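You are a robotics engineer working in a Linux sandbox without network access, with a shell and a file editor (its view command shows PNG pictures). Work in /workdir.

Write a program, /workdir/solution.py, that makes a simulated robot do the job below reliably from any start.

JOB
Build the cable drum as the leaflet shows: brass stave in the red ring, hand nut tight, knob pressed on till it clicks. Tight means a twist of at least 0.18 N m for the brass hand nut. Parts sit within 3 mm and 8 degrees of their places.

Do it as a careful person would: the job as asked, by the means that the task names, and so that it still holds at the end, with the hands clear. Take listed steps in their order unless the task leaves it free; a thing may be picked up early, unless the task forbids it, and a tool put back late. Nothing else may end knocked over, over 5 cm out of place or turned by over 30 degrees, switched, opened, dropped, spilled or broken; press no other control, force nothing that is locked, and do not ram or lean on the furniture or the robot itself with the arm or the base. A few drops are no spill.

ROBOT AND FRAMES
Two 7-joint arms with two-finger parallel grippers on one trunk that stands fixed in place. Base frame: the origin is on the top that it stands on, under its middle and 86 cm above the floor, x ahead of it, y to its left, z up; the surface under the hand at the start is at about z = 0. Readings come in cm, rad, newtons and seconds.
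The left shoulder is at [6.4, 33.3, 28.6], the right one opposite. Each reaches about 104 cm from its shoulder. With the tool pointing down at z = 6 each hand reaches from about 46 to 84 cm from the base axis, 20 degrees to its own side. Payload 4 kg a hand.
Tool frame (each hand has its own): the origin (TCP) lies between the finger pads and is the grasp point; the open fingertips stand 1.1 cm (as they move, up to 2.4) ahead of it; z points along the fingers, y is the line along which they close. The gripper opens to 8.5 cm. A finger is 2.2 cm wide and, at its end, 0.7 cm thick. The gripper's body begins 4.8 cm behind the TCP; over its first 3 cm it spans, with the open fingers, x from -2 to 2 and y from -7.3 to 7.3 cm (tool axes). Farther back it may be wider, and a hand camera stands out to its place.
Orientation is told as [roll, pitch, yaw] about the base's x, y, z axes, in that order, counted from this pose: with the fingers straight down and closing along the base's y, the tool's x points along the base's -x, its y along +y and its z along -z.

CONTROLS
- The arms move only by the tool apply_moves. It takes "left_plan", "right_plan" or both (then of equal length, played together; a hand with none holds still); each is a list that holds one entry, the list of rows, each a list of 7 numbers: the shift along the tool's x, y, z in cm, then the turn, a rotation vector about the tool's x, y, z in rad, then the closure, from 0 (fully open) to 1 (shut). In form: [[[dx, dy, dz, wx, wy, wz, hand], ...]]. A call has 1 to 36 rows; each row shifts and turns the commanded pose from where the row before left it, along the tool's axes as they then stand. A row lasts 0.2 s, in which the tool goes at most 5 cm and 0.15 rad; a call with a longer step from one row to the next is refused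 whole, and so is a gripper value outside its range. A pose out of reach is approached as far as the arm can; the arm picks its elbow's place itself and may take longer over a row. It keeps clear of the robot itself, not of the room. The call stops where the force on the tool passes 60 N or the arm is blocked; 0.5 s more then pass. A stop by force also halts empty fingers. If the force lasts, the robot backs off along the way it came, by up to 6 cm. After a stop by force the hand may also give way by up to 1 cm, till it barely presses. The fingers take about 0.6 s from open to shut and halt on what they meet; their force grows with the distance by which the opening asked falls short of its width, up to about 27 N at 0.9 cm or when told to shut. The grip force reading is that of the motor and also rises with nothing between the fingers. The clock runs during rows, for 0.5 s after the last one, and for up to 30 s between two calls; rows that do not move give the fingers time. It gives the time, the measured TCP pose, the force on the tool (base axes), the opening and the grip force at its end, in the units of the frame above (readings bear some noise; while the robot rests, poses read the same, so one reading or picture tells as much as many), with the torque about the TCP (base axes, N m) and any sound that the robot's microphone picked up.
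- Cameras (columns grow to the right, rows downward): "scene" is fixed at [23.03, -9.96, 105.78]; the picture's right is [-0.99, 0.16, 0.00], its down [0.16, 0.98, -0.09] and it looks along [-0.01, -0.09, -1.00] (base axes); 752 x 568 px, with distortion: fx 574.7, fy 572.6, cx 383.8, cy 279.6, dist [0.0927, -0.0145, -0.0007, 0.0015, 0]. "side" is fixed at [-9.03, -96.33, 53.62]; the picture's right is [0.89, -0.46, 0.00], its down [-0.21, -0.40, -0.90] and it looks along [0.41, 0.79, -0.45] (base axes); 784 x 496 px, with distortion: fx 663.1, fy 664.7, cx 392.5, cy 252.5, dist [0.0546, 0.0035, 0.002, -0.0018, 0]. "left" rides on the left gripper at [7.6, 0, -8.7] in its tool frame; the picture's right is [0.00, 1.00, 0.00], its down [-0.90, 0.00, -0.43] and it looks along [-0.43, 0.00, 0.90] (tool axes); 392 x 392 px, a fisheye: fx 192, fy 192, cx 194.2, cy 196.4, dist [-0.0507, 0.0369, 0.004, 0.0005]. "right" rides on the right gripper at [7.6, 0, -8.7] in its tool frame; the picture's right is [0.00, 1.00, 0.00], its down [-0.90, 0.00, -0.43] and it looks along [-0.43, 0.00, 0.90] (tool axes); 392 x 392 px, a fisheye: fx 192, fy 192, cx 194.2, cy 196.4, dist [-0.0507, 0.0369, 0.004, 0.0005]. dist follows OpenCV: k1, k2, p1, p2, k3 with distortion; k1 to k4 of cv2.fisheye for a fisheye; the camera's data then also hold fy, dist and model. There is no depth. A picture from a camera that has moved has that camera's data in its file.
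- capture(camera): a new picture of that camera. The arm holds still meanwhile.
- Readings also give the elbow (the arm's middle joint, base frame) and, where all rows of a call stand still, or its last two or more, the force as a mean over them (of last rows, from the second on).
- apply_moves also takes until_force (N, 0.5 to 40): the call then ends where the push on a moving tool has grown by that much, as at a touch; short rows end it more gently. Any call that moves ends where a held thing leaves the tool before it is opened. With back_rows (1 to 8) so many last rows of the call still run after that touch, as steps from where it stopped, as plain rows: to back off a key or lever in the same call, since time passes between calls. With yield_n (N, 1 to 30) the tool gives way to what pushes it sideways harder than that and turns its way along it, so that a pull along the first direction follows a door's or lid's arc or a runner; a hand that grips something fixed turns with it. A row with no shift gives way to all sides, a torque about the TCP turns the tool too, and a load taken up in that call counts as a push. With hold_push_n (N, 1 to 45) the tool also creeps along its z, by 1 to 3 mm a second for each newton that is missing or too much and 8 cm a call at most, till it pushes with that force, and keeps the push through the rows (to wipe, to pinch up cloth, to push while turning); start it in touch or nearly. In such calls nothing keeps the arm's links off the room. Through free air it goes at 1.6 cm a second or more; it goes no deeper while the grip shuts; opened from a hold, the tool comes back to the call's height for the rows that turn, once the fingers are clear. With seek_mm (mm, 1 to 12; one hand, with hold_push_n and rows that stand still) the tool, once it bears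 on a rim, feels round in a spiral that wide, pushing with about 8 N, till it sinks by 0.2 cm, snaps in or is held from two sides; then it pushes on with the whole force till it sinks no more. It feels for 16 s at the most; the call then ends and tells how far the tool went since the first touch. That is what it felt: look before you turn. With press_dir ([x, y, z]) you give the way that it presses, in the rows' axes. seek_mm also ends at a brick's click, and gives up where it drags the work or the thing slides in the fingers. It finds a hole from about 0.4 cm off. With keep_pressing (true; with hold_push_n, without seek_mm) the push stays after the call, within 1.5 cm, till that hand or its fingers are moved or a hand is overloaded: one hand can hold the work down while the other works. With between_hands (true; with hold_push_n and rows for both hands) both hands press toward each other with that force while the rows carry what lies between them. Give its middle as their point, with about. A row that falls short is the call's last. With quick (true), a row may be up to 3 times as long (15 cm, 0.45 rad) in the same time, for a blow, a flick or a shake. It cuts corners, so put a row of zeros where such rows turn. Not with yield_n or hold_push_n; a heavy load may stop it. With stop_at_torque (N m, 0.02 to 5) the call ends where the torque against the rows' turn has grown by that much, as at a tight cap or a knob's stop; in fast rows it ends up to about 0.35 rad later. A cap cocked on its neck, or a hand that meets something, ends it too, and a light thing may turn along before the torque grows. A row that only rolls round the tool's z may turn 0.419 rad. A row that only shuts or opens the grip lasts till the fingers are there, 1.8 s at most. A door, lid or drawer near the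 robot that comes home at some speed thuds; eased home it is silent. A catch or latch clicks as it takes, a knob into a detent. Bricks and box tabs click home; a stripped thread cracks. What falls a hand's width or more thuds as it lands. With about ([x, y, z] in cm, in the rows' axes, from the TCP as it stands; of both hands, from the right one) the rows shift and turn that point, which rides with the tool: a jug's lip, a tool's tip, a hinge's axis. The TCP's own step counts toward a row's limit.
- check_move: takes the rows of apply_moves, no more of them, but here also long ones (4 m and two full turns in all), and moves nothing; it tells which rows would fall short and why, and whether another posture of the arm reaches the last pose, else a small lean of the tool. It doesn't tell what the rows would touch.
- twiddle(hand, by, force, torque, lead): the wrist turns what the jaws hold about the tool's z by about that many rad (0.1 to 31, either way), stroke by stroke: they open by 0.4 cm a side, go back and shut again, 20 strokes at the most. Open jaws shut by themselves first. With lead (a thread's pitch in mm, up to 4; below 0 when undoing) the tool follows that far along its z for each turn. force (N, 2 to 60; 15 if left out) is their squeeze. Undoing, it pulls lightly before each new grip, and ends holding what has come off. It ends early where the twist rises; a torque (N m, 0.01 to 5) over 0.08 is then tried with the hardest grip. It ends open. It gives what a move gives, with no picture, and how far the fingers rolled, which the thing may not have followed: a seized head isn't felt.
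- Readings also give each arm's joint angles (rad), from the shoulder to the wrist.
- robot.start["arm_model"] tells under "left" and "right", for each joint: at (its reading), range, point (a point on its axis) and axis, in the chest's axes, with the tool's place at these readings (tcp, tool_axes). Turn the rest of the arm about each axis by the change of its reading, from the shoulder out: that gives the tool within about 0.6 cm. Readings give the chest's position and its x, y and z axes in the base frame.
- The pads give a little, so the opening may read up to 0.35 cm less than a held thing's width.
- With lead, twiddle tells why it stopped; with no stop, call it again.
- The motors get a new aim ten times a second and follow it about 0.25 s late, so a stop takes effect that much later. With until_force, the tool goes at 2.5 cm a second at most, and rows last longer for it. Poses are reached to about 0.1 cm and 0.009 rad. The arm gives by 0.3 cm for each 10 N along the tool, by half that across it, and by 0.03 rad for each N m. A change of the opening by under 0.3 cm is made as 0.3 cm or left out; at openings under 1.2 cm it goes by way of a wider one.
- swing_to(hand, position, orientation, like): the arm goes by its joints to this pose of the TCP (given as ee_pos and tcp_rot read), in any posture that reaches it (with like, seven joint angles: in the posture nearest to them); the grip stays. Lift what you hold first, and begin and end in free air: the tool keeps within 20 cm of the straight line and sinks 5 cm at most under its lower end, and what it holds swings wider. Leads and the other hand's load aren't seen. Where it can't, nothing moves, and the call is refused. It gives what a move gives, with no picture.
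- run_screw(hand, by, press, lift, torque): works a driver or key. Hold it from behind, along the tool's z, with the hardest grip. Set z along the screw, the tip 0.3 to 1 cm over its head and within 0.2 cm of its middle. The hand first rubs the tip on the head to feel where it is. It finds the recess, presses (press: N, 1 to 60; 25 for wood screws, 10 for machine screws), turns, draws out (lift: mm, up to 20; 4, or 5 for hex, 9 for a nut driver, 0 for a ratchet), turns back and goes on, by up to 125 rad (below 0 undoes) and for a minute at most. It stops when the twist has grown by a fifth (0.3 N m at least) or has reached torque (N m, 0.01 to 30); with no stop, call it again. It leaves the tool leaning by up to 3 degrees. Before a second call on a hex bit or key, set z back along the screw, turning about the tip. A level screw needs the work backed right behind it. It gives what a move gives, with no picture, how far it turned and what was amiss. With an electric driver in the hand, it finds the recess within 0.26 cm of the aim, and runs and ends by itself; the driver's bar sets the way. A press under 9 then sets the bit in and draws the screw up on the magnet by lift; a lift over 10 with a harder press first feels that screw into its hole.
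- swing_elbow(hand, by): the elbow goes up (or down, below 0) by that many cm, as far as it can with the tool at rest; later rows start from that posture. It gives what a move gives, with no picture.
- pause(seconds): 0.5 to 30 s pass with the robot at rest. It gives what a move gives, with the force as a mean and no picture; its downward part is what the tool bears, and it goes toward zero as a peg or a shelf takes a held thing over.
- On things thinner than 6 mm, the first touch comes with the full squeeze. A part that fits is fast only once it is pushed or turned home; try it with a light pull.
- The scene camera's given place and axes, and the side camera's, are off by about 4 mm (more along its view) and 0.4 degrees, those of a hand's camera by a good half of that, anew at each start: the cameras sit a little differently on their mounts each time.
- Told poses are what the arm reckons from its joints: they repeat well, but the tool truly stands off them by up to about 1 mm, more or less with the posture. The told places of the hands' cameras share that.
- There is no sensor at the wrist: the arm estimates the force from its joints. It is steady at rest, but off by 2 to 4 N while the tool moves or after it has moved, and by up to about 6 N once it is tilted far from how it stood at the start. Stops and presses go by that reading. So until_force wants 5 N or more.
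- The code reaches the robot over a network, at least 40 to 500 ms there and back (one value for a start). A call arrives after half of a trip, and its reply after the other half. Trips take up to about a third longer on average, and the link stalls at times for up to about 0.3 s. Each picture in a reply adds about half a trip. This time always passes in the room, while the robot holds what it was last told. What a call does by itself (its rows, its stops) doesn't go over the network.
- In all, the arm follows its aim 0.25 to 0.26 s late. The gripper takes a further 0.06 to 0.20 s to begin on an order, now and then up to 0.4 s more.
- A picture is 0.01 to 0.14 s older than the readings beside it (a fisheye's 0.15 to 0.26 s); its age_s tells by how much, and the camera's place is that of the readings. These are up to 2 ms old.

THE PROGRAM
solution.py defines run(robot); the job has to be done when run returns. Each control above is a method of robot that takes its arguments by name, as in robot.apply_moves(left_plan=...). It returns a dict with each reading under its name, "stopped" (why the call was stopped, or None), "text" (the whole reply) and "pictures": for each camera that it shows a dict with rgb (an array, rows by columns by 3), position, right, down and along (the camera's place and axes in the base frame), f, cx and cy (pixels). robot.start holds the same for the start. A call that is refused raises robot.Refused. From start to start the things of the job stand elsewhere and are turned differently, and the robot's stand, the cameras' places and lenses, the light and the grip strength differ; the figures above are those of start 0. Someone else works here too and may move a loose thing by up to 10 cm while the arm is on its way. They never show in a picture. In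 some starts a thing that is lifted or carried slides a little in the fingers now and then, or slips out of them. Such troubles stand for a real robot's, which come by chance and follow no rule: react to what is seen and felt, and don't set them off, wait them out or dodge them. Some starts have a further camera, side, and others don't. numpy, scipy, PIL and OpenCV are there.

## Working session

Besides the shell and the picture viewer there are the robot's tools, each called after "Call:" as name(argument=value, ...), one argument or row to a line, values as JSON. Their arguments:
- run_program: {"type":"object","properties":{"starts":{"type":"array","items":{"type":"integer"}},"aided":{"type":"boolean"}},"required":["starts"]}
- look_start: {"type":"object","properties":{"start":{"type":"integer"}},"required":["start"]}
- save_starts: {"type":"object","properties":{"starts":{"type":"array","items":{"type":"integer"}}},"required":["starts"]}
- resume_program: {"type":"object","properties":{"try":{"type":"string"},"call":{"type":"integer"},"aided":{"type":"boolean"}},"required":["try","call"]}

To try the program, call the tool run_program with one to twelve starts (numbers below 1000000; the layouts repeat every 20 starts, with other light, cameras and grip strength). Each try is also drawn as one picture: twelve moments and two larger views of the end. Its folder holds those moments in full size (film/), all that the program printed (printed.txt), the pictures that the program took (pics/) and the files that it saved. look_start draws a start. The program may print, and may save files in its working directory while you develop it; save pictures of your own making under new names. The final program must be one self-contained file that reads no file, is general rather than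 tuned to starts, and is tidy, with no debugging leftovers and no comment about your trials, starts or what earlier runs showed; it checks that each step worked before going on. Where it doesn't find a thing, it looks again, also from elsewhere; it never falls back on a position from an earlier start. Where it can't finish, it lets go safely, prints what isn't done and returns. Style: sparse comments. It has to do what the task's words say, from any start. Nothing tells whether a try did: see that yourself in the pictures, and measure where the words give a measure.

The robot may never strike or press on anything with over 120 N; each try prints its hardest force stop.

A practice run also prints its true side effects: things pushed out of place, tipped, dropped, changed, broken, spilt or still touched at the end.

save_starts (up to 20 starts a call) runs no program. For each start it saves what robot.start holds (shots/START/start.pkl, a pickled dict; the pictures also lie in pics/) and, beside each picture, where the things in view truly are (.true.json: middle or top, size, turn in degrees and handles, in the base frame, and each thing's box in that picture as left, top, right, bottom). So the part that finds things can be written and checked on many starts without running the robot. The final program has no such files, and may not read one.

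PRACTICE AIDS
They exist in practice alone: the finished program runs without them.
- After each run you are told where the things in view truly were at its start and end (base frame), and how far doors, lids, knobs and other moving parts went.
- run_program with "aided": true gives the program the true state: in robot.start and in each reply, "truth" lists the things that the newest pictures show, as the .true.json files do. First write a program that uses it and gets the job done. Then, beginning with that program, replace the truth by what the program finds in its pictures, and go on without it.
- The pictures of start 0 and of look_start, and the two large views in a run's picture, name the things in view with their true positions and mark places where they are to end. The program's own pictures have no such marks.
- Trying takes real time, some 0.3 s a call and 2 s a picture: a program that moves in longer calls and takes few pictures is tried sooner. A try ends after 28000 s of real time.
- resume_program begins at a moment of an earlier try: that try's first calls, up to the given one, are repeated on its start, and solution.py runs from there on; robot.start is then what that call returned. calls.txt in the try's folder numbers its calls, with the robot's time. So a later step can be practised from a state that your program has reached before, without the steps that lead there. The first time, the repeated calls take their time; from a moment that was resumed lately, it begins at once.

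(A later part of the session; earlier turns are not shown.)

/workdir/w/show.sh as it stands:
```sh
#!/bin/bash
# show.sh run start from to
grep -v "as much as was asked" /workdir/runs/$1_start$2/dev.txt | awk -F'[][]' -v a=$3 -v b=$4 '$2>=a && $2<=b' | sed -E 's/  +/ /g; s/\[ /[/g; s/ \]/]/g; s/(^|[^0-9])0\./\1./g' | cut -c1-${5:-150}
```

Call:
run_program(
  starts=[72,73,74,75,76,77,78,79,81,82,83,84],
  aided=true,
)

```text
start 72: the program ran to its end; ended at 1452 s after 688 calls; force stops 0; side effects: none; picture: runs/023_start72/film.png
truly, at the start (base frame, cm): flanged drum shaft middle [38.5, 24.7, 7.4], turned -24.0 degrees; brass stave middle [51.5, 39.6, 4.5], turned -137.0 degrees; silver stave middle [47.3, 35.7, 4.5], turned -137.0 degrees; silver stave middle [51.7, 48.0, 4.5], turned -137.0 degrees; silver stave middle [47.4, 44.0, 4.5], turned -137.0 degrees; silver stave middle [43.2, 40.0, 4.5], turned -137.0 degrees; silver stave middle [55.8, 43.6, 4.5], turned -137.0 degrees; long sleeve middle [44.5, 7.3, 1.3], turned -62.0 degrees; top flange middle [58.0, 32.7, 2.1], turned -137.0 degrees; red ball bearing middle [10.3, 9.7, 1.4], turned 0.0 degrees; blue collar middle [21.8, -2.6, 1.3], turned 0.0 degrees; drum sprocket middle [25.2, 12.3, 1.7], turned -135.0 degrees; orange crank arm middle [16.0, 2.7, 1.9], turned 136.0 degrees; thick washer middle [19.2, 6.3, 2.0], turned -135.0 degrees; brass hand nut middle [28.7, 4.7, 1.8], turned 18.0 degrees; black crank knob middle [27.9, 17.9, 2.8], turned -10.0 degrees
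truly, at the end (base frame, cm): flanged drum shaft middle [38.8, 23.0, 7.4], turned -26.0 degrees; brass stave middle [36.9, 19.2, 3.7], turned -130.0 degrees; silver stave middle [42.9, 23.3, 3.7], turned 62.0 degrees; silver stave middle [36.4, 26.4, 3.7], turned -131.0 degrees; silver stave middle [40.6, 26.7, 3.7], turned -146.0 degrees; silver stave middle [34.6, 22.6, 3.7], turned -116.0 degrees; silver stave middle [41.1, 19.5, 3.7], turned 113.0 degrees; long sleeve middle [38.8, 23.0, 3.7], turned -87.0 degrees; top flange middle [38.8, 23.0, 7.3], turned -86.0 degrees; red ball bearing middle [38.8, 22.9, 8.9], turned -37.0 degrees; blue collar middle [38.8, 22.9, 10.1], turned 23.0 degrees; drum sprocket middle [38.8, 23.0, 11.5], turned -86.0 degrees; orange crank arm middle [41.3, 21.7, 13.5], turned -27.0 degrees; thick washer middle [38.7, 23.0, 13.2], turned -26.0 degrees; brass hand nut middle [38.8, 23.0, 14.2], turned 41.0 degrees; black crank knob middle [44.1, 20.3, 14.8], turned 8.0 degrees
17 notes; NIP 0.34 q7 -0.76 TOP hand nut -0.06 TOP knob 0.08
calls 688 sim 1452.2 real 7249 robot 6907

start 73: the program ran to its end; ended at 1260 s after 511 calls; force stops 0; side effects: none; picture: runs/023_start73/film.png
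truly, at the start (base frame, cm): flanged drum shaft middle [36.1, 26.7, 7.4], turned 146.0 degrees; brass stave middle [50.2, 39.6, 4.5], turned -135.0 degrees; silver stave middle [46.0, 35.5, 4.5], turned -135.0 degrees; silver stave middle [50.1, 47.9, 4.5], turned -135.0 degrees; silver stave middle [45.9, 43.9, 4.5], turned -135.0 degrees; silver stave middle [41.8, 39.8, 4.5], turned -135.0 degrees; silver stave middle [54.3, 43.7, 4.5], turned -135.0 degrees; long sleeve middle [27.0, 23.9, 1.3], turned 136.0 degrees; top flange middle [58.9, 24.8, 2.1], turned -54.0 degrees; red ball bearing middle [12.7, 11.8, 1.5], turned -49.0 degrees; blue collar middle [12.3, 3.1, 0.7], turned -43.0 degrees; drum sprocket middle [25.2, 12.3, 1.7], turned -135.0 degrees; orange crank arm middle [33.0, 1.8, 3.3], turned -135.0 degrees; thick washer middle [19.2, 6.3, 2.0], turned -135.0 degrees; brass hand nut middle [28.3, -4.5, 1.8], turned -163.0 degrees; black crank knob middle [33.2, 19.5, 1.8], turned 134.0 degrees
truly, at the end (base frame, cm): flanged drum shaft middle [36.2, 26.7, 7.4], turned 146.0 degrees; brass stave middle [38.6, 30.2, 3.7], turned 116.0 degrees; silver stave middle [31.9, 27.0, 3.7], turned -169.0 degrees; silver stave middle [38.0, 22.9, 3.7], turned -139.0 degrees; silver stave middle [33.8, 23.2, 3.7], turned -139.0 degrees; silver stave middle [40.3, 26.3, 3.7], turned -140.0 degrees; silver stave middle [34.4, 30.5, 3.7], turned 146.0 degrees; long sleeve middle [36.2, 26.7, 3.7], turned 165.0 degrees; top flange middle [36.2, 26.7, 7.3], turned -95.0 degrees; red ball bearing middle [36.2, 26.6, 8.9], turned 52.0 degrees; blue collar middle [36.2, 26.6, 10.1], turned 27.0 degrees; drum sprocket middle [36.2, 26.7, 11.5], turned -95.0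 degrees; orange crank arm middle [33.8, 28.3, 13.5], turned 145.0 degrees; thick washer middle [36.2, 26.6, 13.2], turned -110.0 degrees; brass hand nut middle [36.2, 26.7, 14.2], turned -121.0 degrees; black crank knob middle [31.3, 30.1, 14.8], turned -155.0 degrees
6 notes; NIP 0.38 q7 -0.92 TOP hand nut -0.01 TOP knob 0.11
calls 511 sim 1260.3 real 5604 robot 5346

start 74: the program ran to its end; ended at 1261 s after 545 calls; force stops 0; side effects: none; picture: runs/023_start74/film.png
truly, at the start (base frame, cm): flanged drum shaft middle [36.7, 25.0, 7.4], turned -55.0 degrees; brass stave middle [51.0, 42.0, 4.5], turned -132.0 degrees; silver stave middle [47.1, 37.6, 4.5], turned -132.0 degrees; silver stave middle [50.4, 50.3, 4.5], turned -132.0 degrees; silver stave middle [46.5, 46.0, 4.5], turned -132.0 degrees; silver stave middle [42.6, 41.6, 4.5], turned -132.0 degrees; silver stave middle [54.8, 46.3, 4.5], turned -132.0 degrees; long sleeve middle [21.8, 21.0, 3.5], turned 40.0 degrees; top flange middle [60.9, 28.9, 2.1], turned 132.0 degrees; red ball bearing middle [9.1, 2.4, 0.5], turned 13.0 degrees; blue collar middle [29.1, 5.4, 1.7], turned 138.0 degrees; drum sprocket middle [26.3, 11.5, 1.7], turned -133.0 degrees; orange crank arm middle [34.5, 1.3, 3.3], turned -133.0 degrees; thick washer middle [20.5, 5.3, 2.0], turned -133.0 degrees; brass hand nut middle [25.4, -5.3, 1.2], turned -176.0 degrees; black crank knob middle [26.6, 18.7, 2.8], turned -121.0 degrees
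truly, at the end (base frame, cm): flanged drum shaft middle [36.8, 25.0, 7.4], turned -56.0 degrees; brass stave middle [33.3, 22.7, 3.7], turned -132.0 degrees; silver stave middle [40.6, 23.1, 3.7], turned -51.0 degrees; silver stave middle [36.5, 29.2, 3.7], turned -116.0 degrees; silver stave middle [40.2, 27.3, 3.7], turned -161.0 degrees; silver stave middle [33.0, 26.9, 3.7], turned -131.0 degrees; silver stave middle [37.1, 20.8, 3.7], turned -101.0 degrees; long sleeve middle [36.8, 25.0, 3.7], turned 74.0 degrees; top flange middle [36.8, 25.0, 7.3], turned 123.0 degrees; red ball bearing middle [36.8, 25.0, 8.9], turned 27.0 degrees; blue collar middle [36.8, 25.0, 10.1], turned 171.0 degrees; drum sprocket middle [36.8, 25.0, 11.5], turned -116.0 degrees; orange crank arm middle [38.4, 22.6, 13.5], turned -56.0 degrees; thick washer middle [36.8, 25.1, 13.2], turned -131.0 degrees; brass hand nut middle [36.8, 25.0, 14.2], turned 179.0 degrees; black crank knob middle [40.1, 20.1, 14.8], turned -131.0 degrees
9 notes; NIP 0.45 q7 -0.93 TOP hand nut -0.05 TOP knob 0.09
calls 545 sim 1261.2 real 5581 robot 5356

start 75: the program ran to its end; ended at 1107 s after 512 calls; force stops 0; side effects: none; picture: runs/023_start75/film.png
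truly, at the start (base frame, cm): flanged drum shaft middle [33.1, 28.9, 7.4], turned -40.0 degrees; brass stave middle [52.5, 40.2, 4.5], turned -132.0 degrees; silver stave middle [48.6, 35.9, 4.5], turned -132.0 degrees; silver stave middle [51.9, 48.6, 4.5], turned -132.0 degrees; silver stave middle [48.0, 44.3, 4.5], turned -132.0 degrees; silver stave middle [44.2, 40.0, 4.5], turned -132.0 degrees; silver stave middle [56.4, 44.5, 4.5], turned -132.0 degrees; long sleeve middle [24.1, 21.5, 3.5], turned 94.0 degrees; top flange middle [53.9, 27.0, 2.1], turned -130.0 degrees; red ball bearing middle [21.7, -1.3, 1.3], turned 31.0 degrees; blue collar middle [9.8, 10.2, 1.3], turned -43.0 degrees; drum sprocket middle [25.3, 13.3, 1.7], turned -137.0 degrees; orange crank arm middle [32.8, 2.5, 3.3], turned -137.0 degrees; thick washer middle [19.1, 7.5, 2.0], turned -137.0 degrees; brass hand nut middle [13.5, 3.0, 0.8], turned 156.0 degrees; black crank knob middle [31.2, 10.6, 2.8], turned 43.0 degrees
truly, at the end (base frame, cm): flanged drum shaft middle [33.1, 28.8, 7.4], turned -40.0 degrees; brass stave middle [30.4, 25.5, 3.7], turned -144.0 degrees; silver stave middle [37.2, 28.1, 3.7], turned -145.0 degrees; silver stave middle [31.6, 32.8, 3.7], turned -176.0 degrees; silver stave middle [35.8, 32.0, 3.7], turned 93.0 degrees; silver stave middle [28.9, 29.5, 3.7], turned 34.0 degrees; silver stave middle [34.5, 24.8, 3.7], turned -160.0 degrees; long sleeve middle [33.0, 28.8, 3.7], turned 101.0 degrees; top flange middle [33.1, 28.8, 7.3], turned -100.0 degrees; red ball bearing middle [33.1, 28.8, 8.9], turned 126.0 degrees; blue collar middle [33.1, 28.8, 10.1], turned -109.0 degrees; drum sprocket middle [33.0, 28.8, 11.5], turned -100.0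 degrees; orange crank arm middle [35.3, 27.0, 13.5], turned -40.0 degrees; thick washer middle [33.0, 28.9, 13.2], turned -101.0 degrees; brass hand nut middle [33.1, 28.8, 14.2], turned -149.0 degrees; black crank knob middle [37.6, 24.9, 14.8], turned 72.0 degrees
10 notes; NIP 0.37 q7 -0.93 TOP hand nut 0.02 TOP knob 0.18
calls 512 sim 1106.5 real 5313 robot 4943

start 76: the program ran to its end; ended at 1111 s after 485 calls; force stops 0; side effects: none; picture: runs/023_start76/film.png
truly, at the start (base frame, cm): flanged drum shaft middle [38.0, 25.4, 7.4], turned 67.0 degrees; brass stave middle [50.7, 42.0, 4.5], turned -138.0 degrees; silver stave middle [46.3, 38.1, 4.5], turned -138.0 degrees; silver stave middle [51.0, 50.4, 4.5], turned -138.0 degrees; silver stave middle [46.7, 46.5, 4.5], turned -138.0 degrees; silver stave middle [42.3, 42.6, 4.5], turned -138.0 degrees; silver stave middle [55.0, 45.9, 4.5], turned -138.0 degrees; long sleeve middle [28.7, 17.1, 3.5], turned -17.0 degrees; top flange middle [61.3, 28.1, 1.9], turned 35.0 degrees; red ball bearing middle [15.7, 17.6, 1.3], turned 90.0 degrees; blue collar middle [34.2, 1.5, 1.7], turned 134.0 degrees; drum sprocket middle [25.2, 12.3, 1.7], turned -135.0 degrees; orange crank arm middle [19.3, -3.6, 2.0], turned -129.0 degrees; thick washer middle [19.2, 6.3, 2.0], turned -135.0 degrees; brass hand nut middle [24.7, -6.6, 0.8], turned 75.0 degrees; black crank knob middle [40.2, 14.9, 1.4], turned -60.0 degrees
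truly, at the end (base frame, cm): flanged drum shaft middle [38.0, 25.4, 7.4], turned 67.0 degrees; brass stave middle [41.9, 23.7, 3.7], turned -143.0 degrees; silver stave middle [37.5, 29.5, 3.7], turned 127.0 degrees; silver stave middle [34.6, 22.9, 3.7], turned -143.0 degrees; silver stave middle [34.1, 27.0, 3.7], turned -143.0 degrees; silver stave middle [38.5, 21.2, 3.7], turned -143.0 degrees; silver stave middle [41.3, 27.9, 3.7], turned 112.0 degrees; long sleeve middle [38.0, 25.4, 3.7], turned -26.0 degrees; top flange middle [38.0, 25.3, 7.3], turned -53.0 degrees; red ball bearing middle [38.0, 25.3, 8.9], turned -142.0 degrees; blue collar middle [38.0, 25.3, 10.1], turned 171.0 degrees; drum sprocket middle [38.0, 25.3, 11.5], turned -113.0 degrees; orange crank arm middle [39.1, 28.0, 13.5], turned 66.0 degrees; thick washer middle [38.0, 25.3, 13.2], turned -129.0 degrees; brass hand nut middle [38.0, 25.4, 14.2], turned 113.0 degrees; black crank knob middle [40.4, 30.9, 14.8], turned -14.0 degrees
4 notes; NIP 0.44 q7 -0.87 TOP hand nut -0.04 TOP knob 0.10
calls 485 sim 1111.3 real 5031 robot 4835

start 77: the program ran to its end; ended at 1380 s after 573 calls; force stops 0; side effects: none; picture: runs/023_start77/film.png
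truly, at the start (base frame, cm): flanged drum shaft middle [32.2, 22.9, 7.4], turned -23.0 degrees; brass stave middle [48.7, 36.2, 4.5], turned -133.0 degrees; silver stave middle [44.8, 32.0, 4.5], turned -133.0 degrees; silver stave middle [48.3, 44.5, 4.5], turned -133.0 degrees; silver stave middle [44.3, 40.3, 4.5], turned -133.0 degrees; silver stave middle [40.4, 36.1, 4.5], turned -133.0 degrees; silver stave middle [52.7, 40.4, 4.5], turned -133.0 degrees; long sleeve middle [35.7, 9.4, 1.3], turned 135.0 degrees; top flange middle [60.0, 23.3, 2.0], turned -129.0 degrees; red ball bearing middle [10.1, -2.1, 0.5], turned 21.0 degrees; blue collar middle [14.9, 13.9, 1.7], turned 54.0 degrees; drum sprocket middle [21.6, 8.8, 1.7], turned -135.0 degrees; orange crank arm middle [29.5, -1.8, 3.3], turned -135.0 degrees; thick washer middle [15.6, 2.8, 2.0], turned -135.0 degrees; brass hand nut middle [18.0, -4.3, 1.8], turned -8.0 degrees; black crank knob middle [27.6, 6.3, 2.8], turned 45.0 degrees
truly, at the end (base frame, cm): flanged drum shaft middle [32.2, 23.0, 7.4], turned -23.0 degrees; brass stave middle [30.6, 19.2, 3.7], turned 158.0 degrees; silver stave middle [36.4, 23.5, 3.7], turned 143.0 degrees; silver stave middle [28.0, 22.5, 3.7], turned -113.0 degrees; silver stave middle [33.8, 26.8, 3.7], turned -158.0 degrees; silver stave middle [29.7, 26.3, 3.7], turned -142.0 degrees; silver stave middle [34.8, 19.6, 3.7], turned -174.0 degrees; long sleeve middle [32.2, 23.0, 3.7], turned 147.0 degrees; top flange middle [32.2, 23.0, 7.3], turned 157.0 degrees; red ball bearing middle [32.2, 23.0, 8.9], turned 43.0 degrees; blue collar middle [32.2, 23.0, 10.1], turned 76.0 degrees; drum sprocket middle [32.2, 23.0, 11.5], turned -84.0 degrees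; orange crank arm middle [34.8, 21.9, 13.5], turned -23.0 degrees; thick washer middle [32.1, 23.0, 13.2], turned -84.0 degrees; brass hand nut middle [32.2, 23.0, 14.2], turned 29.0 degrees; black crank knob middle [37.7, 20.6, 14.8], turned 81.0 degrees
10 notes; NIP 0.38 q7 -0.59 TOP hand nut -0.02 TOP knob 0.11
calls 573 sim 1379.3 real 6339 robot 5933

start 78: the program ran to its end; ended at 1109 s after 519 calls; force stops 0; side effects: none; picture: runs/023_start78/film.png
truly, at the start (base frame, cm): flanged drum shaft middle [34.9, 28.5, 7.4], turned 2.0 degrees; brass stave middle [53.4, 39.3, 4.5], turned -135.0 degrees; silver stave middle [49.3, 35.2, 4.5], turned -135.0 degrees; silver stave middle [53.2, 47.7, 4.5], turned -135.0 degrees; silver stave middle [49.1, 43.5, 4.5], turned -135.0 degrees; silver stave middle [45.0, 39.4, 4.5], turned -135.0 degrees; silver stave middle [57.5, 43.4, 4.5], turned -135.0 degrees; long sleeve middle [26.1, 23.7, 1.3], turned 141.0 degrees; top flange middle [60.1, 32.6, 2.1], turned -135.0 degrees; red ball bearing middle [18.5, 14.8, 1.5], turned -135.0 degrees; blue collar middle [12.3, 8.8, 1.7], turned -180.0 degrees; drum sprocket middle [25.2, 12.3, 1.7], turned -135.0 degrees; orange crank arm middle [27.4, 3.2, 2.5], turned 178.0 degrees; thick washer middle [19.2, 6.3, 2.0], turned -135.0 degrees; brass hand nut middle [15.7, -0.6, 0.8], turned -63.0 degrees; black crank knob middle [22.5, 22.3, 2.8], turned -61.0 degrees
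truly, at the end (base frame, cm): flanged drum shaft middle [41.3, 27.0, 7.4], turned 1.0 degrees; brass stave middle [41.3, 22.8, 3.7], turned -120.0 degrees; silver stave middle [44.9, 29.1, 3.7], turned -104.0 degrees; silver stave middle [37.6, 29.1, 3.7], turned 151.0 degrees; silver stave middle [41.3, 31.2, 3.7], turned 151.0 degrees; silver stave middle [37.7, 24.8, 3.7], turned -135.0 degrees; silver stave middle [45.0, 25.0, 3.7], turned -135.0 degrees; long sleeve middle [41.3, 27.0, 3.7], turned -163.0 degrees; top flange middle [41.3, 27.0, 7.3], turned 121.0 degrees; red ball bearing middle [41.3, 27.0, 8.9], turned 0.0 degrees; blue collar middle [41.3, 27.0, 10.1], turned -119.0 degrees; drum sprocket middle [41.3, 27.0, 11.5], turned -120.0 degrees; orange crank arm middle [44.2, 27.1, 13.5], turned 1.0 degrees; thick washer middle [41.3, 27.0, 13.2], turned -134.0 degrees; brass hand nut middle [41.3, 27.0, 14.2], turned -14.0 degrees; black crank knob middle [47.3, 27.1, 14.8], turned -30.0 degrees
7 notes; NIP 0.44 q7 -0.77 TOP hand nut -0.07 TOP knob 0.11
calls 519 sim 1109.0 real 5196 robot 5069

start 79: the program ran to its end; ended at 1369 s after 766 calls; force stops 0; side effects: none; picture: runs/023_start79/film.png
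truly, at the start (base frame, cm): flanged drum shaft middle [37.6, 25.3, 7.4], turned 23.0 degrees; brass stave middle [49.0, 42.4, 4.5], turned -138.0 degrees; silver stave middle [44.7, 38.5, 4.5], turned -138.0 degrees; silver stave middle [49.3, 50.7, 4.5], turned -138.0 degrees; silver stave middle [45.0, 46.9, 4.5], turned -138.0 degrees; silver stave middle [40.7, 43.0, 4.5], turned -138.0 degrees; silver stave middle [53.3, 46.3, 4.5], turned -138.0 degrees; long sleeve middle [27.6, 23.7, 1.3], turned 135.0 degrees; top flange middle [55.3, 35.3, 2.1], turned -138.0 degrees; red ball bearing middle [12.3, 1.5, 0.5], turned -52.0 degrees; blue collar middle [9.2, 11.2, 1.3], turned -170.0 degrees; drum sprocket middle [30.3, 14.3, 1.7], turned -139.0 degrees; orange crank arm middle [22.1, 9.2, 2.5], turned -169.0 degrees; thick washer middle [19.2, 6.3, 2.0], turned -135.0 degrees; brass hand nut middle [18.4, -2.1, 0.8], turned 23.0 degrees; black crank knob middle [40.0, 16.4, 1.5], turned 5.0 degrees
truly, at the end (base frame, cm): flanged drum shaft middle [37.4, 25.6, 7.4], turned 25.0 degrees; brass stave middle [39.2, 21.8, 3.7], turned -140.0 degrees; silver stave middle [39.9, 29.0, 3.7], turned 174.0 degrees; silver stave middle [33.2, 25.9, 3.7], turned -141.0 degrees; silver stave middle [35.7, 29.4, 3.7], turned 84.0 degrees; silver stave middle [34.9, 22.2, 3.7], turned -126.0 degrees; silver stave middle [41.6, 25.2, 3.7], turned -156.0 degrees; long sleeve middle [37.4, 25.6, 3.7], turned -123.0 degrees; top flange middle [37.4, 25.6, 7.3], turned 85.0 degrees; red ball bearing middle [37.4, 25.5, 8.9], turned -28.0 degrees; blue collar middle [37.4, 25.6, 10.1], turned -104.0 degrees; drum sprocket middle [37.4, 25.6, 11.5], turned -97.0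 degrees; orange crank arm middle [40.1, 26.7, 13.5], turned 22.0 degrees; thick washer middle [37.3, 25.6, 13.2], turned -130.0 degrees; brass hand nut middle [37.4, 25.6, 14.2], turned -54.0 degrees; black crank knob middle [43.0, 27.8, 14.8], turned 145.0 degrees
15 notes; NIP 0.39 q7 -1.09 TOP hand nut -0.03 TOP knob 0.13
calls 766 sim 1368.6 real 6635 robot 6292

start 81: the program ran to its end; ended at 1040 s after 488 calls; force stops 0; side effects: none; picture: runs/023_start81/film.png
truly, at the start (base frame, cm): flanged drum shaft middle [31.8, 26.1, 7.4], turned -145.0 degrees; brass stave middle [47.2, 38.1, 4.5], turned -131.0 degrees; silver stave middle [43.4, 33.7, 4.5], turned -131.0 degrees; silver stave middle [46.5, 46.4, 4.5], turned -131.0 degrees; silver stave middle [42.7, 42.1, 4.5], turned -131.0 degrees; silver stave middle [38.9, 37.7, 4.5], turned -131.0 degrees; silver stave middle [51.0, 42.5, 4.5], turned -131.0 degrees; long sleeve middle [28.4, 16.4, 1.3], turned -40.0 degrees; top flange middle [53.4, 22.3, 2.1], turned 38.0 degrees; red ball bearing middle [12.8, -9.3, 0.5], turned 167.0 degrees; blue collar middle [14.2, -2.2, 1.2], turned -86.0 degrees; drum sprocket middle [20.5, 9.7, 1.7], turned -130.0 degrees; orange crank arm middle [24.9, -6.5, 2.5], turned -93.0 degrees; thick washer middle [15.1, 3.1, 2.0], turned -130.0 degrees; brass hand nut middle [7.2, 6.2, 1.8], turned -7.0 degrees; black crank knob middle [28.3, 7.8, 2.8], turned -3.0 degrees
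truly, at the end (base frame, cm): flanged drum shaft middle [31.8, 26.1, 7.4], turned -145.0 degrees; brass stave middle [29.5, 29.6, 3.7], turned -146.0 degrees; silver stave middle [27.7, 25.8, 3.7], turned -131.0 degrees; silver stave middle [36.1, 26.5, 3.7], turned -85.0 degrees; silver stave middle [34.3, 22.7, 3.7], turned -175.0 degrees; silver stave middle [33.6, 29.9, 3.7], turned -175.0 degrees; silver stave middle [30.0, 22.3, 3.7], turned -131.0 degrees; long sleeve middle [31.8, 26.1, 3.7], turned -23.0 degrees; top flange middle [31.8, 26.1, 7.3], turned 35.0 degrees; red ball bearing middle [31.9, 26.1, 8.9], turned 171.0 degrees; blue collar middle [31.9, 26.1, 10.1], turned -82.0 degrees; drum sprocket middle [31.8, 26.1, 11.5], turned -85.0 degrees; orange crank arm middle [29.5, 24.5, 13.5], turned -146.0 degrees; thick washer middle [31.9, 26.2, 13.2], turned -101.0 degrees; brass hand nut middle [31.8, 26.1, 14.2], turned 1.0 degrees; black crank knob middle [26.9, 22.8, 14.8], turned 21.0 degrees
4 notes; NIP 0.48 q7 -1.01 TOP hand nut -0.03 TOP knob 0.11
calls 488 sim 1040.4 real 5285 robot 4614

start 82: the program ran to its end; ended at 1100 s after 473 calls; force stops 0; side effects: none; picture: runs/023_start82/film.png
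truly, at the start (base frame, cm): flanged drum shaft middle [32.6, 28.6, 7.4], turned -130.0 degrees; brass stave middle [51.3, 40.1, 4.5], turned -128.0 degrees; silver stave middle [47.8, 35.5, 4.5], turned -128.0 degrees; silver stave middle [50.1, 48.3, 4.5], turned -128.0 degrees; silver stave middle [46.6, 43.8, 4.5], turned -128.0 degrees; silver stave middle [43.0, 39.2, 4.5], turned -128.0 degrees; silver stave middle [54.9, 44.7, 4.5], turned -128.0 degrees; long sleeve middle [23.0, 26.8, 1.3], turned -11.0 degrees; top flange middle [58.3, 24.8, 2.1], turned 144.0 degrees; red ball bearing middle [17.9, 15.3, 1.5], turned -137.0 degrees; blue collar middle [12.5, 8.9, 1.7], turned -160.0 degrees; drum sprocket middle [30.1, 14.3, 1.7], turned 138.0 degrees; orange crank arm middle [23.2, -3.0, 2.5], turned 66.0 degrees; thick washer middle [18.4, 6.8, 2.0], turned -137.0 degrees; brass hand nut middle [12.9, -0.2, 0.8], turned -78.0 degrees; black crank knob middle [37.3, 7.6, 2.8], turned -25.0 degrees
truly, at the end (base frame, cm): flanged drum shaft middle [32.6, 28.5, 7.4], turned -130.0 degrees; brass stave middle [29.4, 31.2, 3.7], turned -175.0 degrees; silver stave middle [28.6, 27.0, 3.7], turned -100.0 degrees; silver stave middle [36.5, 29.9, 3.7], turned -70.0 degrees; silver stave middle [35.7, 25.8, 3.7], turned -160.0 degrees; silver stave middle [33.3, 32.7, 3.7], turned -160.0 degrees; silver stave middle [31.8, 24.4, 3.7], turned -55.0 degrees; long sleeve middle [32.6, 28.5, 3.7], turned -35.0 degrees; top flange middle [32.6, 28.5, 7.3], turned -131.0 degrees; red ball bearing middle [32.6, 28.5, 8.9], turned -116.0 degrees; blue collar middle [32.6, 28.5, 10.1], turned -126.0 degrees; drum sprocket middle [32.6, 28.5, 11.5], turned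 170.0 degrees; orange crank arm middle [30.7, 26.3, 13.5], turned -130.0 degrees; thick washer middle [32.6, 28.5, 13.2], turned -100.0 degrees; brass hand nut middle [32.6, 28.5, 14.2], turned -88.0 degrees; black crank knob middle [28.7, 23.9, 14.8], turned 5.0 degrees
3 notes; NIP 0.51 q7 -0.94 TOP hand nut -0.01 TOP knob 0.11
calls 473 sim 1099.8 real 5341 robot 4837

start 83: the program ran to its end; ended at 1259 s after 595 calls; force stops 0; side effects: none; picture: runs/023_start83/film.png
truly, at the start (base frame, cm): flanged drum shaft middle [36.9, 19.3, 7.4], turned -127.0 degrees; brass stave middle [49.1, 35.2, 4.5], turned -133.0 degrees; silver stave middle [45.1, 31.0, 4.5], turned -133.0 degrees; silver stave middle [48.7, 43.5, 4.5], turned -133.0 degrees; silver stave middle [44.7, 39.3, 4.5], turned -133.0 degrees; silver stave middle [40.7, 35.1, 4.5], turned -133.0 degrees; silver stave middle [53.0, 39.4, 4.5], turned -133.0 degrees; long sleeve middle [17.2, 23.6, 1.3], turned 5.0 degrees; top flange middle [62.7, 31.9, 2.1], turned 44.0 degrees; red ball bearing middle [10.6, 11.7, 1.3], turned -86.0 degrees; blue collar middle [9.1, 0.2, 0.7], turned 172.0 degrees; drum sprocket middle [22.9, 8.4, 1.7], turned -65.0 degrees; orange crank arm middle [16.4, -2.4, 2.5], turned -121.0 degrees; thick washer middle [15.4, 1.2, 2.0], turned -132.0 degrees; brass hand nut middle [21.6, -7.6, 1.8], turned 176.0 degrees; black crank knob middle [43.6, 7.7, 1.5], turned -100.0 degrees
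truly, at the end (base frame, cm): flanged drum shaft middle [36.6, 19.4, 7.4], turned -131.0 degrees; brass stave middle [33.4, 22.2, 3.7], turned -146.0 degrees; silver stave middle [35.8, 15.4, 3.7], turned -146.0 degrees; silver stave middle [40.6, 20.9, 3.7], turned 123.0 degrees; silver stave middle [39.8, 16.7, 3.7], turned -146.0 degrees; silver stave middle [37.3, 23.6, 3.7], turned 79.0 degrees; silver stave middle [32.6, 18.1, 3.7], turned 154.0 degrees; long sleeve middle [36.5, 19.4, 3.7], turned -159.0 degrees; top flange middle [36.6, 19.4, 7.3], turned 49.0 degrees; red ball bearing middle [36.6, 19.4, 8.9], turned 176.0 degrees; blue collar middle [36.6, 19.4, 10.1], turned -24.0 degrees; drum sprocket middle [36.6, 19.5, 11.5], turned -13.0 degrees; orange crank arm middle [34.6, 17.3, 13.5], turned -133.0 degrees; thick washer middle [36.6, 19.5, 13.2], turned -57.0 degrees; brass hand nut middle [36.6, 19.4, 14.2], turned -149.0 degrees; black crank knob middle [32.5, 15.1, 14.8], turned 17.0 degrees
11 notes; NIP 0.13 q7 0.27 NIP 0.32 q7 -0.74 TOP hand nut 0.01 TOP knob 0.11
calls 595 sim 1259.1 real 6291 robot 5997

start 84: the program ran to its end; ended at 1146 s after 564 calls; force stops 0; side effects: none; picture: runs/023_start84/film.png
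truly, at the start (base frame, cm): flanged drum shaft middle [35.4, 28.1, 7.4], turned -126.0 degrees; brass stave middle [49.8, 42.4, 4.5], turned -126.0 degrees; silver stave middle [46.4, 37.7, 4.5], turned -126.0 degrees; silver stave middle [48.3, 50.6, 4.5], turned -126.0 degrees; silver stave middle [44.9, 45.9, 4.5], turned -126.0 degrees; silver stave middle [41.5, 41.2, 4.5], turned -126.0 degrees; silver stave middle [53.2, 47.1, 4.5], turned -126.0 degrees; long sleeve middle [21.6, 19.6, 3.5], turned -133.0 degrees; top flange middle [57.5, 36.8, 2.1], turned -126.0 degrees; red ball bearing middle [21.1, -0.9, 1.3], turned 70.0 degrees; blue collar middle [32.3, 1.3, 1.7], turned 85.0 degrees; drum sprocket middle [24.4, 13.1, 1.7], turned -133.0 degrees; orange crank arm middle [15.5, 17.2, 2.5], turned 132.0 degrees; thick washer middle [18.6, 6.9, 2.0], turned -133.0 degrees; brass hand nut middle [11.7, 1.0, 0.8], turned -174.0 degrees; black crank knob middle [40.1, 16.0, 1.5], turned -83.0 degrees
truly, at the end (base frame, cm): flanged drum shaft middle [35.6, 28.1, 7.4], turned -123.0 degrees; brass stave middle [32.1, 30.3, 3.7], turned 162.0 degrees; silver stave middle [31.8, 26.1, 3.7], turned -167.0 degrees; silver stave middle [39.3, 29.9, 3.7], turned -78.0 degrees; silver stave middle [39.1, 25.8, 3.7], turned -123.0 degrees; silver stave middle [35.8, 32.3, 3.7], turned -152.0 degrees; silver stave middle [35.3, 23.9, 3.7], turned -122.0 degrees; long sleeve middle [35.6, 28.1, 3.7], turned -136.0 degrees; top flange middle [35.6, 28.0, 7.3], turned 176.0 degrees; red ball bearing middle [35.5, 28.0, 8.9], turned 62.0 degrees; blue collar middle [35.6, 28.1, 10.1], turned 125.0 degrees; drum sprocket middle [35.6, 28.1, 11.5], turned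 -124.0 degrees; orange crank arm middle [34.0, 25.7, 13.5], turned -123.0 degrees; thick washer middle [35.6, 28.0, 13.2], turned -119.0 degrees; brass hand nut middle [35.6, 28.1, 14.2], turned 176.0 degrees; black crank knob middle [32.3, 23.1, 14.8], turned 16.0 degrees
11 notes; NIP 0.45 q7 -0.86 TOP hand nut -0.00 TOP knob 0.14
calls 564 sim 1146.1 real 5378 robot 5122
```

```bash
cd /workdir; for s in 72 73 74 75 76 77 78 79 81 82 83 84; do echo "== $s"; grep -E "TROUBLE|FOUND|MAKE ROOM|DRUM|MOVED|NOT SEEN|False|REFUSED|heard|left the tool" runs/023_start$s/dev.txt | sed -E 's/  +/ /g; s/\[ /[/g' | cut -c1-125 | head -24; done
```

```text
== 72
[45] FOUND sleeve [44.48 7.39 1.29] from [43.8 8.48 1.29] | err [-0.02 0.09 -0.01] tilt 90.0/90
[58] REFUSED swing_to it found no way there; nothing moved
[58] TROUBLE swing_to was refused: it found no way there; nothing moved (merit 0.39 gap 2.6)
[93] TROUBLE the hand was stopped: stopped in row 9 (left hand): the force on the tool changed by as much as was asked; the c
[95] stopped stopped in row 3 (left hand): the held thing left the tool; the commanded pose is now the measured o
[95] TROUBLE the hand was stopped on its way up: stopped in row 3 (left hand): the held thing left the tool; the commanded po
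[109] stopped stopped in row 7 (left hand): the held thing left the tool; the commanded pose is now the measured o
[109] TROUBLE the hand was stopped on its way up: stopped in row 7 (left hand): the held thing left the tool; the commanded p
[122] FOUND silver stave [47.24 35.76 4.37] from [47.13 35.59 13.76] | err [-0.06 0.06 -0.13] tilt 0.0/0
[394] TROUBLE the hand was stopped: stopped in row 1 (left hand): the force on the tool changed by as much as was asked; the 
[406] FOUND bearing [36.31 48.84 0.5 ] from [35.81 48.62 0.64] | err [-0.09 -0.06 -0. ] tilt 0.0/0
[477] MAKE ROOM crank arm
[490] heard thud
[490] stopped stopped in row 10 (left hand): the held thing left the tool; the commanded pose is now the measured 
[490] TROUBLE the arm was stopped on its way: stopped in row 10 (left hand): the held thing left the tool; the commanded pose
[503] FOUND crank arm [35.89 49.66 1.08] from [36.03 48.67 11.97] | err [-0.01 -0.04 -0.12] tilt 90.3/90 dyaw -0.0
[503] MAKE ROOM crank arm
[525] FOUND crank arm [36.02 49.2 1.45] from [35.9 48.74 1.82] | err [0.02 -0. -0.05] tilt 0.0/0 dyaw -0.3
[686] heard snap
== 73
[41] FOUND knob [33.2 19.62 1.76] from [33.22 19.61 1.73] | err [0. 0.12 -0.04] tilt 154.3/151
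[237] stopped stopped in row 5 (left hand): the held thing left the tool; the commanded pose is now the measured o
[237] TROUBLE the hand was stopped on its way up: stopped in row 5 (left hand): the held thing left the tool; the commanded p
[245] FOUND top flange [58.89 24.63 1.97] from [58.92 23.97 7.61] | err [-0.01 0.03 -0.03] tilt 9.3/9 dyaw -0.1
[509] heard snap
== 74
[91] heard thud
[91] stopped stopped in row 5 (left hand): the held thing left the tool; the commanded pose is now the measured o
[91] TROUBLE the arm was stopped on its way: stopped in row 5 (left hand): the held thing left the tool; the commanded pose i
[105] FOUND silver stave [37.08 37.91 0.69] from [44.86 32.86 14.22] | err [-0.02 0.01 -0.01] tilt 90.0/90
[273] stopped stopped in row 6 (left hand): the held thing left the tool; the commanded pose is now the measured o
[273] TROUBLE the hand was stopped on its way up: stopped in row 6 (left hand): the held thing left the tool; the commanded p
[287] FOUND bearing [8.89 2.94 0.5 ] from [9.19 2.48 7.62] | err [-0.01 0.04 -0. ] tilt 0.0/0
[371] stopped stopped in row 6 (left hand): the held thing left the tool; the commanded pose is now the measured o
[371] TROUBLE the hand was stopped on its way up: stopped in row 6 (left hand): the held thing left the tool; the commanded p
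[386] FOUND crank arm [36.81 3.92 3.08] from [34.5 1.38 11.6 ] | err [0.01 0.12 -0.12] tilt 11.8/11 dyaw 0.3
[543] heard snap
== 75
[43] FOUND bearing [21.65 -1.34 1.23] from [21.62 -1.41 1.5 ] | err [-0.05 -0.04 -0.07] tilt 28.1/28
[127] stopped stopped in row 1 (left hand): the held thing left the tool; the commanded pose is now the measured o
[127] TROUBLE the arm was stopped on its way: stopped in row 1 (left hand): the held thing left the tool; the commanded pose 
[140] FOUND silver stave [48.17 44.23 4.5 ] from [48.04 44.2 13.85] | err [0.07 -0.07 0. ] tilt 0.0/0
[387] drum d [0. 0.] 0.0 sup 0.37 NOT SEEN | err [-0. -0.05 -0.05] tilt 0.0/0 dyaw -0.3
[428] drum d [0. 0.] 0.0 sup 0.36 NOT SEEN | err [0.01 -0.07 -0.05] tilt 0.0/0 dyaw -0.3
[435] DRUM FOUND moved 0.03 | err [0.01 -0.04 -0.05] tilt 0.0/0 dyaw -0.3
[438] drum d [0. 0.] 0.0 sup 0.35 NOT SEEN | err [0.01 -0.04 -0.05] tilt 0.0/0 dyaw -0.3
[510] heard snap
== 76
[43] FOUND knob [40.18 14.84 1.47] from [40.18 14.88 1.49] | err [-0.02 -0.06 0.07] tilt 87.0/88
[483] heard snap
== 77
[260] drum d [0. 0.] 0.0 sup 0.30 NOT SEEN | err [-1.41 -1.85 -0.05] tilt 0.0/0 dyaw 0.4
[268] DRUM FOUND moved 2.35 | err [0.02 0.02 -0.05] tilt 0.0/0 dyaw 0.4
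[275] TROUBLE the top flange cannot be lined up (merit 0.52 gap 3.39)
[289] FOUND top flange [43.51 15.92 1.07] from [43.46 15.92 0.98] | err [0.01 0.02 -0.03] tilt 0.0/0 dyaw 0.1
[296] drum d [0. 0.] 0.0 sup 0.22 NOT SEEN | err [-3.42 -3.78 -0.05] tilt 0.0/0 dyaw 0.4
[303] DRUM FOUND moved 5.15 | err [0. 0.06 -0.05] tilt 0.0/0 dyaw 0.1
[388] TROUBLE the sprocket does not lie as was thought (merit 0.31 gap 4.38)
[571] heard snap
== 78
[11] MOVED flanged drum shaft [34.9, 28.5, 7.4] -> [41.3, 26.9, 7.4] 0 tcp [38.85 27.07 18.82]
[31] DRUM GONE 0.15 | err [-0.11 0.04 -0.05] tilt 0.0/0 dyaw 60.0
[38] DRUM FOUND moved 0.04 | err [-0.14 0.01 -0.05] tilt 0.0/0 dyaw 59.9
[427] drum d [0. 0.] 0.0 sup 0.37 NOT SEEN | err [-0.07 0.05 -0.05] tilt 0.0/0 dyaw -0.2
[434] DRUM FOUND moved 0.09 | err [-0.14 0.02 -0.05] tilt 0.0/0 dyaw -0.2
[517] heard snap
== 79
[44] FOUND knob [40.11 16.37 1.57] from [40.11 16.47 1.47] | err [0.11 -0.03 0.07] tilt 104.0/104
[238] drum d [0. 0.] 0.0 sup 0.33 NOT SEEN | err [0.02 0.04 -0.05] tilt 0.0/0 dyaw -0.1
[245] DRUM FOUND moved 0.01 | err [0.01 0.05 -0.05] tilt 0.0/0 dyaw -0.1
[388] drum d [0. 0.] 0.0 sup 0.36 NOT SEEN | err [-0.03 0.04 -0.05] tilt 0.0/0 dyaw -0.1
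[395] DRUM FOUND moved 0.04 | err [-0. 0.07 -0.05] tilt 0.0/0 dyaw -0.1
[419] drum d [0. 0.] 0.0 sup 0.37 NOT SEEN | err [-0.03 0.08 -0.05] tilt 0.0/0 dyaw -0.1
[426] DRUM FOUND moved 0.03 | err [-0.01 0.05 -0.05] tilt 0.0/0 dyaw -0.1
[598] DRUM FOUND moved 0.02 | err [-0.03 0.04 -0.05] tilt 0.0/0 dyaw -1.7
[698] TROUBLE the hand was stopped: stopped in row 1 (left hand): the force on the tool changed by as much as was asked; the 
[712] FOUND knob [29.38 49.8 1.79] from [29.41 50.17 1.88] | err [-0.02 0.1 -0.01] tilt 0.0/0
[719] TROUBLE the knob is not where it was (merit 0.00 gap 4.75)
[732] FOUND knob [33.77 55.5 1.79] from [29.38 49.8 1.79] | err [0.07 0. -0.01] tilt 0.0/0
[764] heard snap
== 81
[44] FOUND sleeve [28.35 16.36 1.29] from [28.81 15.97 1.29] | err [-0.05 -0.04 -0.01] tilt 90.0/90
[486] heard snap
== 82
[471] heard snap
== 83
[43] FOUND knob [43.61 7.63 1.58] from [43.65 7.59 1.49] | err [0.01 -0.07 0.08] tilt 104.0/104
[280] MAKE ROOM collar
[305] REFUSED swing_to it found no way there; nothing moved
[305] TROUBLE swing_to was refused: it found no way there; nothing moved (merit 0.59 gap 2.56)
[305] TROUBLE the right arm finds no way to where it should be (merit 0.59 gap 2.56)
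[306] TROUBLE the arm was stopped on its way: stopped (right hand): the arm was blocked (upper arm on something outside); the
[319] FOUND collar [38.27 7.41 0.68] from [38.22 7.39 0.7 ] | err [-0.03 -0.09 -0.02] tilt 0.0/0
[593] heard snap
== 84
[44] FOUND knob [40.18 16.02 1.57] from [40.18 16. 1.57] | err [0.08 0.02 0.07] tilt 104.0/104
[263] stopped stopped in row 6 (left hand): the held thing left the tool; the commanded pose is now the measured o
[263] TROUBLE the hand was stopped on its way up: stopped in row 6 (left hand): the held thing left the tool; the commanded p
[279] FOUND bearing [21.4 -1.79 1.08] from [21.62 -2.59 7.89] | err [-0. 0.01 -0.02] tilt 23.3/23
[310] TROUBLE the collar is not where it was (merit 0.00 gap 4.31)
[319] FOUND collar [30.85 6.72 1.68] from [32.39 1.24 1.68] | err [0.05 0.02 -0.02] tilt 0.0/0
[359] stopped stopped in row 7 (left hand): the held thing left the tool; the commanded pose is now the measured o
[359] TROUBLE the hand was stopped on its way up: stopped in row 7 (left hand): the held thing left the tool; the commanded p
[367] FOUND sprocket [24.83 13.19 1.65] from [24.55 13.02 9.8 ] | err [0.03 -0.01 -0.05] tilt 0.0/0 dyaw 29.8
[374] TROUBLE the sprocket does not lie as was thought (merit 0.32 gap 4.44)
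[562] heard snap
```

```bash
cd /workdir && w/show.sh 023 77 232 312 170 | grep -v " find "; echo; w/show.sh 023 83 278 325 200 | grep -v " find "; sed -n 296,310p runs/023_start83/calls.txt
```

```text
[234] drum d [-. -.02] .1 sup .62 | err [-.03 .06 -.05] tilt .0/0 dyaw .6
[234] seated brass stave True dz -.37 merit .41; higher dz -.35 merit .41 | err [-.03 -.02 -.37] tilt .1/0
[242] drum d [.02 -.04] -.2 sup .60 | err [-.01 .02 -.05] tilt .0/0 dyaw .4
[242] staves [.51, .49, .56, .48, .5, .33]
[242] TAKE top flange [60.05 23.27 1.92] tilt 9 cost 3.7 lean 60 w 3.4/5.2 left t 572.0
[247] part d [.02 -.02 -.] merit .52 sup .58 | err [.07 -.05 -.08] tilt 9.6/9 dyaw .4
[250] part d [-.04 .06 .01] merit .52 sup .59 | err [.03 .01 -.07] tilt 8.7/9 dyaw .2
[254] held gap 3.39
[257] load d [.02 .03 .04] [. -.2 -.] sup .62 | err [-.06 -.06 -.09] tilt .2/0 dyaw .5
[257] drum d [-1.4 -1.87] -.0 sup .39 | err [-1.41 -1.85 -.05] tilt .0/0 dyaw .4
[260] load d [-. -. -.] [-.1 -.1 .] sup .65 | err [-.05 -.06 -.08] tilt .3/0 dyaw .5
[260] drum d [. .] .0 sup .30 NOT SEEN | err [-1.41 -1.85 -.05] tilt .0/0 dyaw .4
[268] DRUM FOUND moved 2.35 | err [.02 .02 -.05] tilt .0/0 dyaw .4
[272] load d [. -. .] [. -. -.] sup .64 | err [. -.02 -.09] tilt .4/0 dyaw .7
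[272] drum d [-1.73 -2.03] -.0 sup .41 | err [-1.71 -2.01 -.05] tilt .0/0 dyaw .4
[275] load d [-. . -.] [-.1 . .] sup .67 | err [-.08 .01 -.04] tilt .3/0 dyaw .2
[275] drum d [-1.71 -1.77] -.0 sup .41 | err [-3.42 -3.78 -.05] tilt .0/0 dyaw .4
[275] TROUBLE the top flange cannot be lined up (merit .52 gap 3.39)
[289] FOUND top flange [43.51 15.92 1.07] from [43.46 15.92 .98] | err [.01 .02 -.03] tilt .0/0 dyaw .1
[296] drum d [. .] .0 sup .22 NOT SEEN | err [-3.42 -3.78 -.05] tilt .0/0 dyaw .4
[303] DRUM FOUND moved 5.15 | err [. .06 -.05] tilt .0/0 dyaw .1
[310] staves [.5, .49, .47, .48, .45, .33]
[310] TAKE top flange [43.51 15.92 1.07] tilt 0 cost 3.1 lean 30 w 3.4/5.2 left t 713.2

[280] drum d [-.03 -.] .0 sup .57 | err [-.08 -.15 -.05] tilt .0/0 dyaw .6
[280] seated bearing True dz .05 merit .62; higher dz .72 merit .41 | err [-.08 -.15 .05] tilt .0/0
[280] MAKE ROOM collar
[291] TAKE collar [9.04 .23 .68] tilt 0 cost 6.7 lean 45 w 2.6/4.4 right t 586.8
[296] part d [.05 .04 .] merit .51 sup .75 | err [-.01 .07 -.02] tilt .0/0
[299] part d [.09 .03 .] merit .59 sup .71 | err [.08 .1 -.02] tilt .0/0
[303] held gap 2.56
[305] REFUSED swing_to it found no way there; nothing moved
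[305] TROUBLE swing_to was refused: it found no way there; nothing moved (merit .59 gap 2.56)
[305] TROUBLE the right arm finds no way to where it should be (merit .59 gap 2.56)
[306] stopped stopped (right hand): the arm was blocked (upper arm on something outside); the commanded pose is no
[306] TROUBLE the arm was stopped on its way: stopped (right hand): the arm was blocked (upper arm on something outside); the commanded pose is now the measured one (merit .59 gap 2.56)
[319] FOUND collar [38.27 7.41 .68] from [38.22 7.39 .7] | err [-.03 -.09 -.02] tilt .0/0
[321] TAKE collar [38.27 7.41 .68] tilt 0 cost 3.2 lean 15 w 2.6/4.4 left t 687.3
[325] part d [.02 . .] merit .69 sup .79 | err [-.01 -.09 -.02] tilt .0/0
296 616.9 s capture
297 621.8 s apply_moves
298 622.9 s pause
299 623.0 s capture
300 624.7 s apply_moves
301 625.9 s apply_moves
302 627.1 s apply_moves
303 629.7 s apply_moves
304 636.0 s swing_to
305 641.8 s swing_to
306 643.4 s pause
307 649.7 s swing_to
308 654.4 s swing_to
309 659.9 s apply_moves
310 660.9 s apply_moves
```

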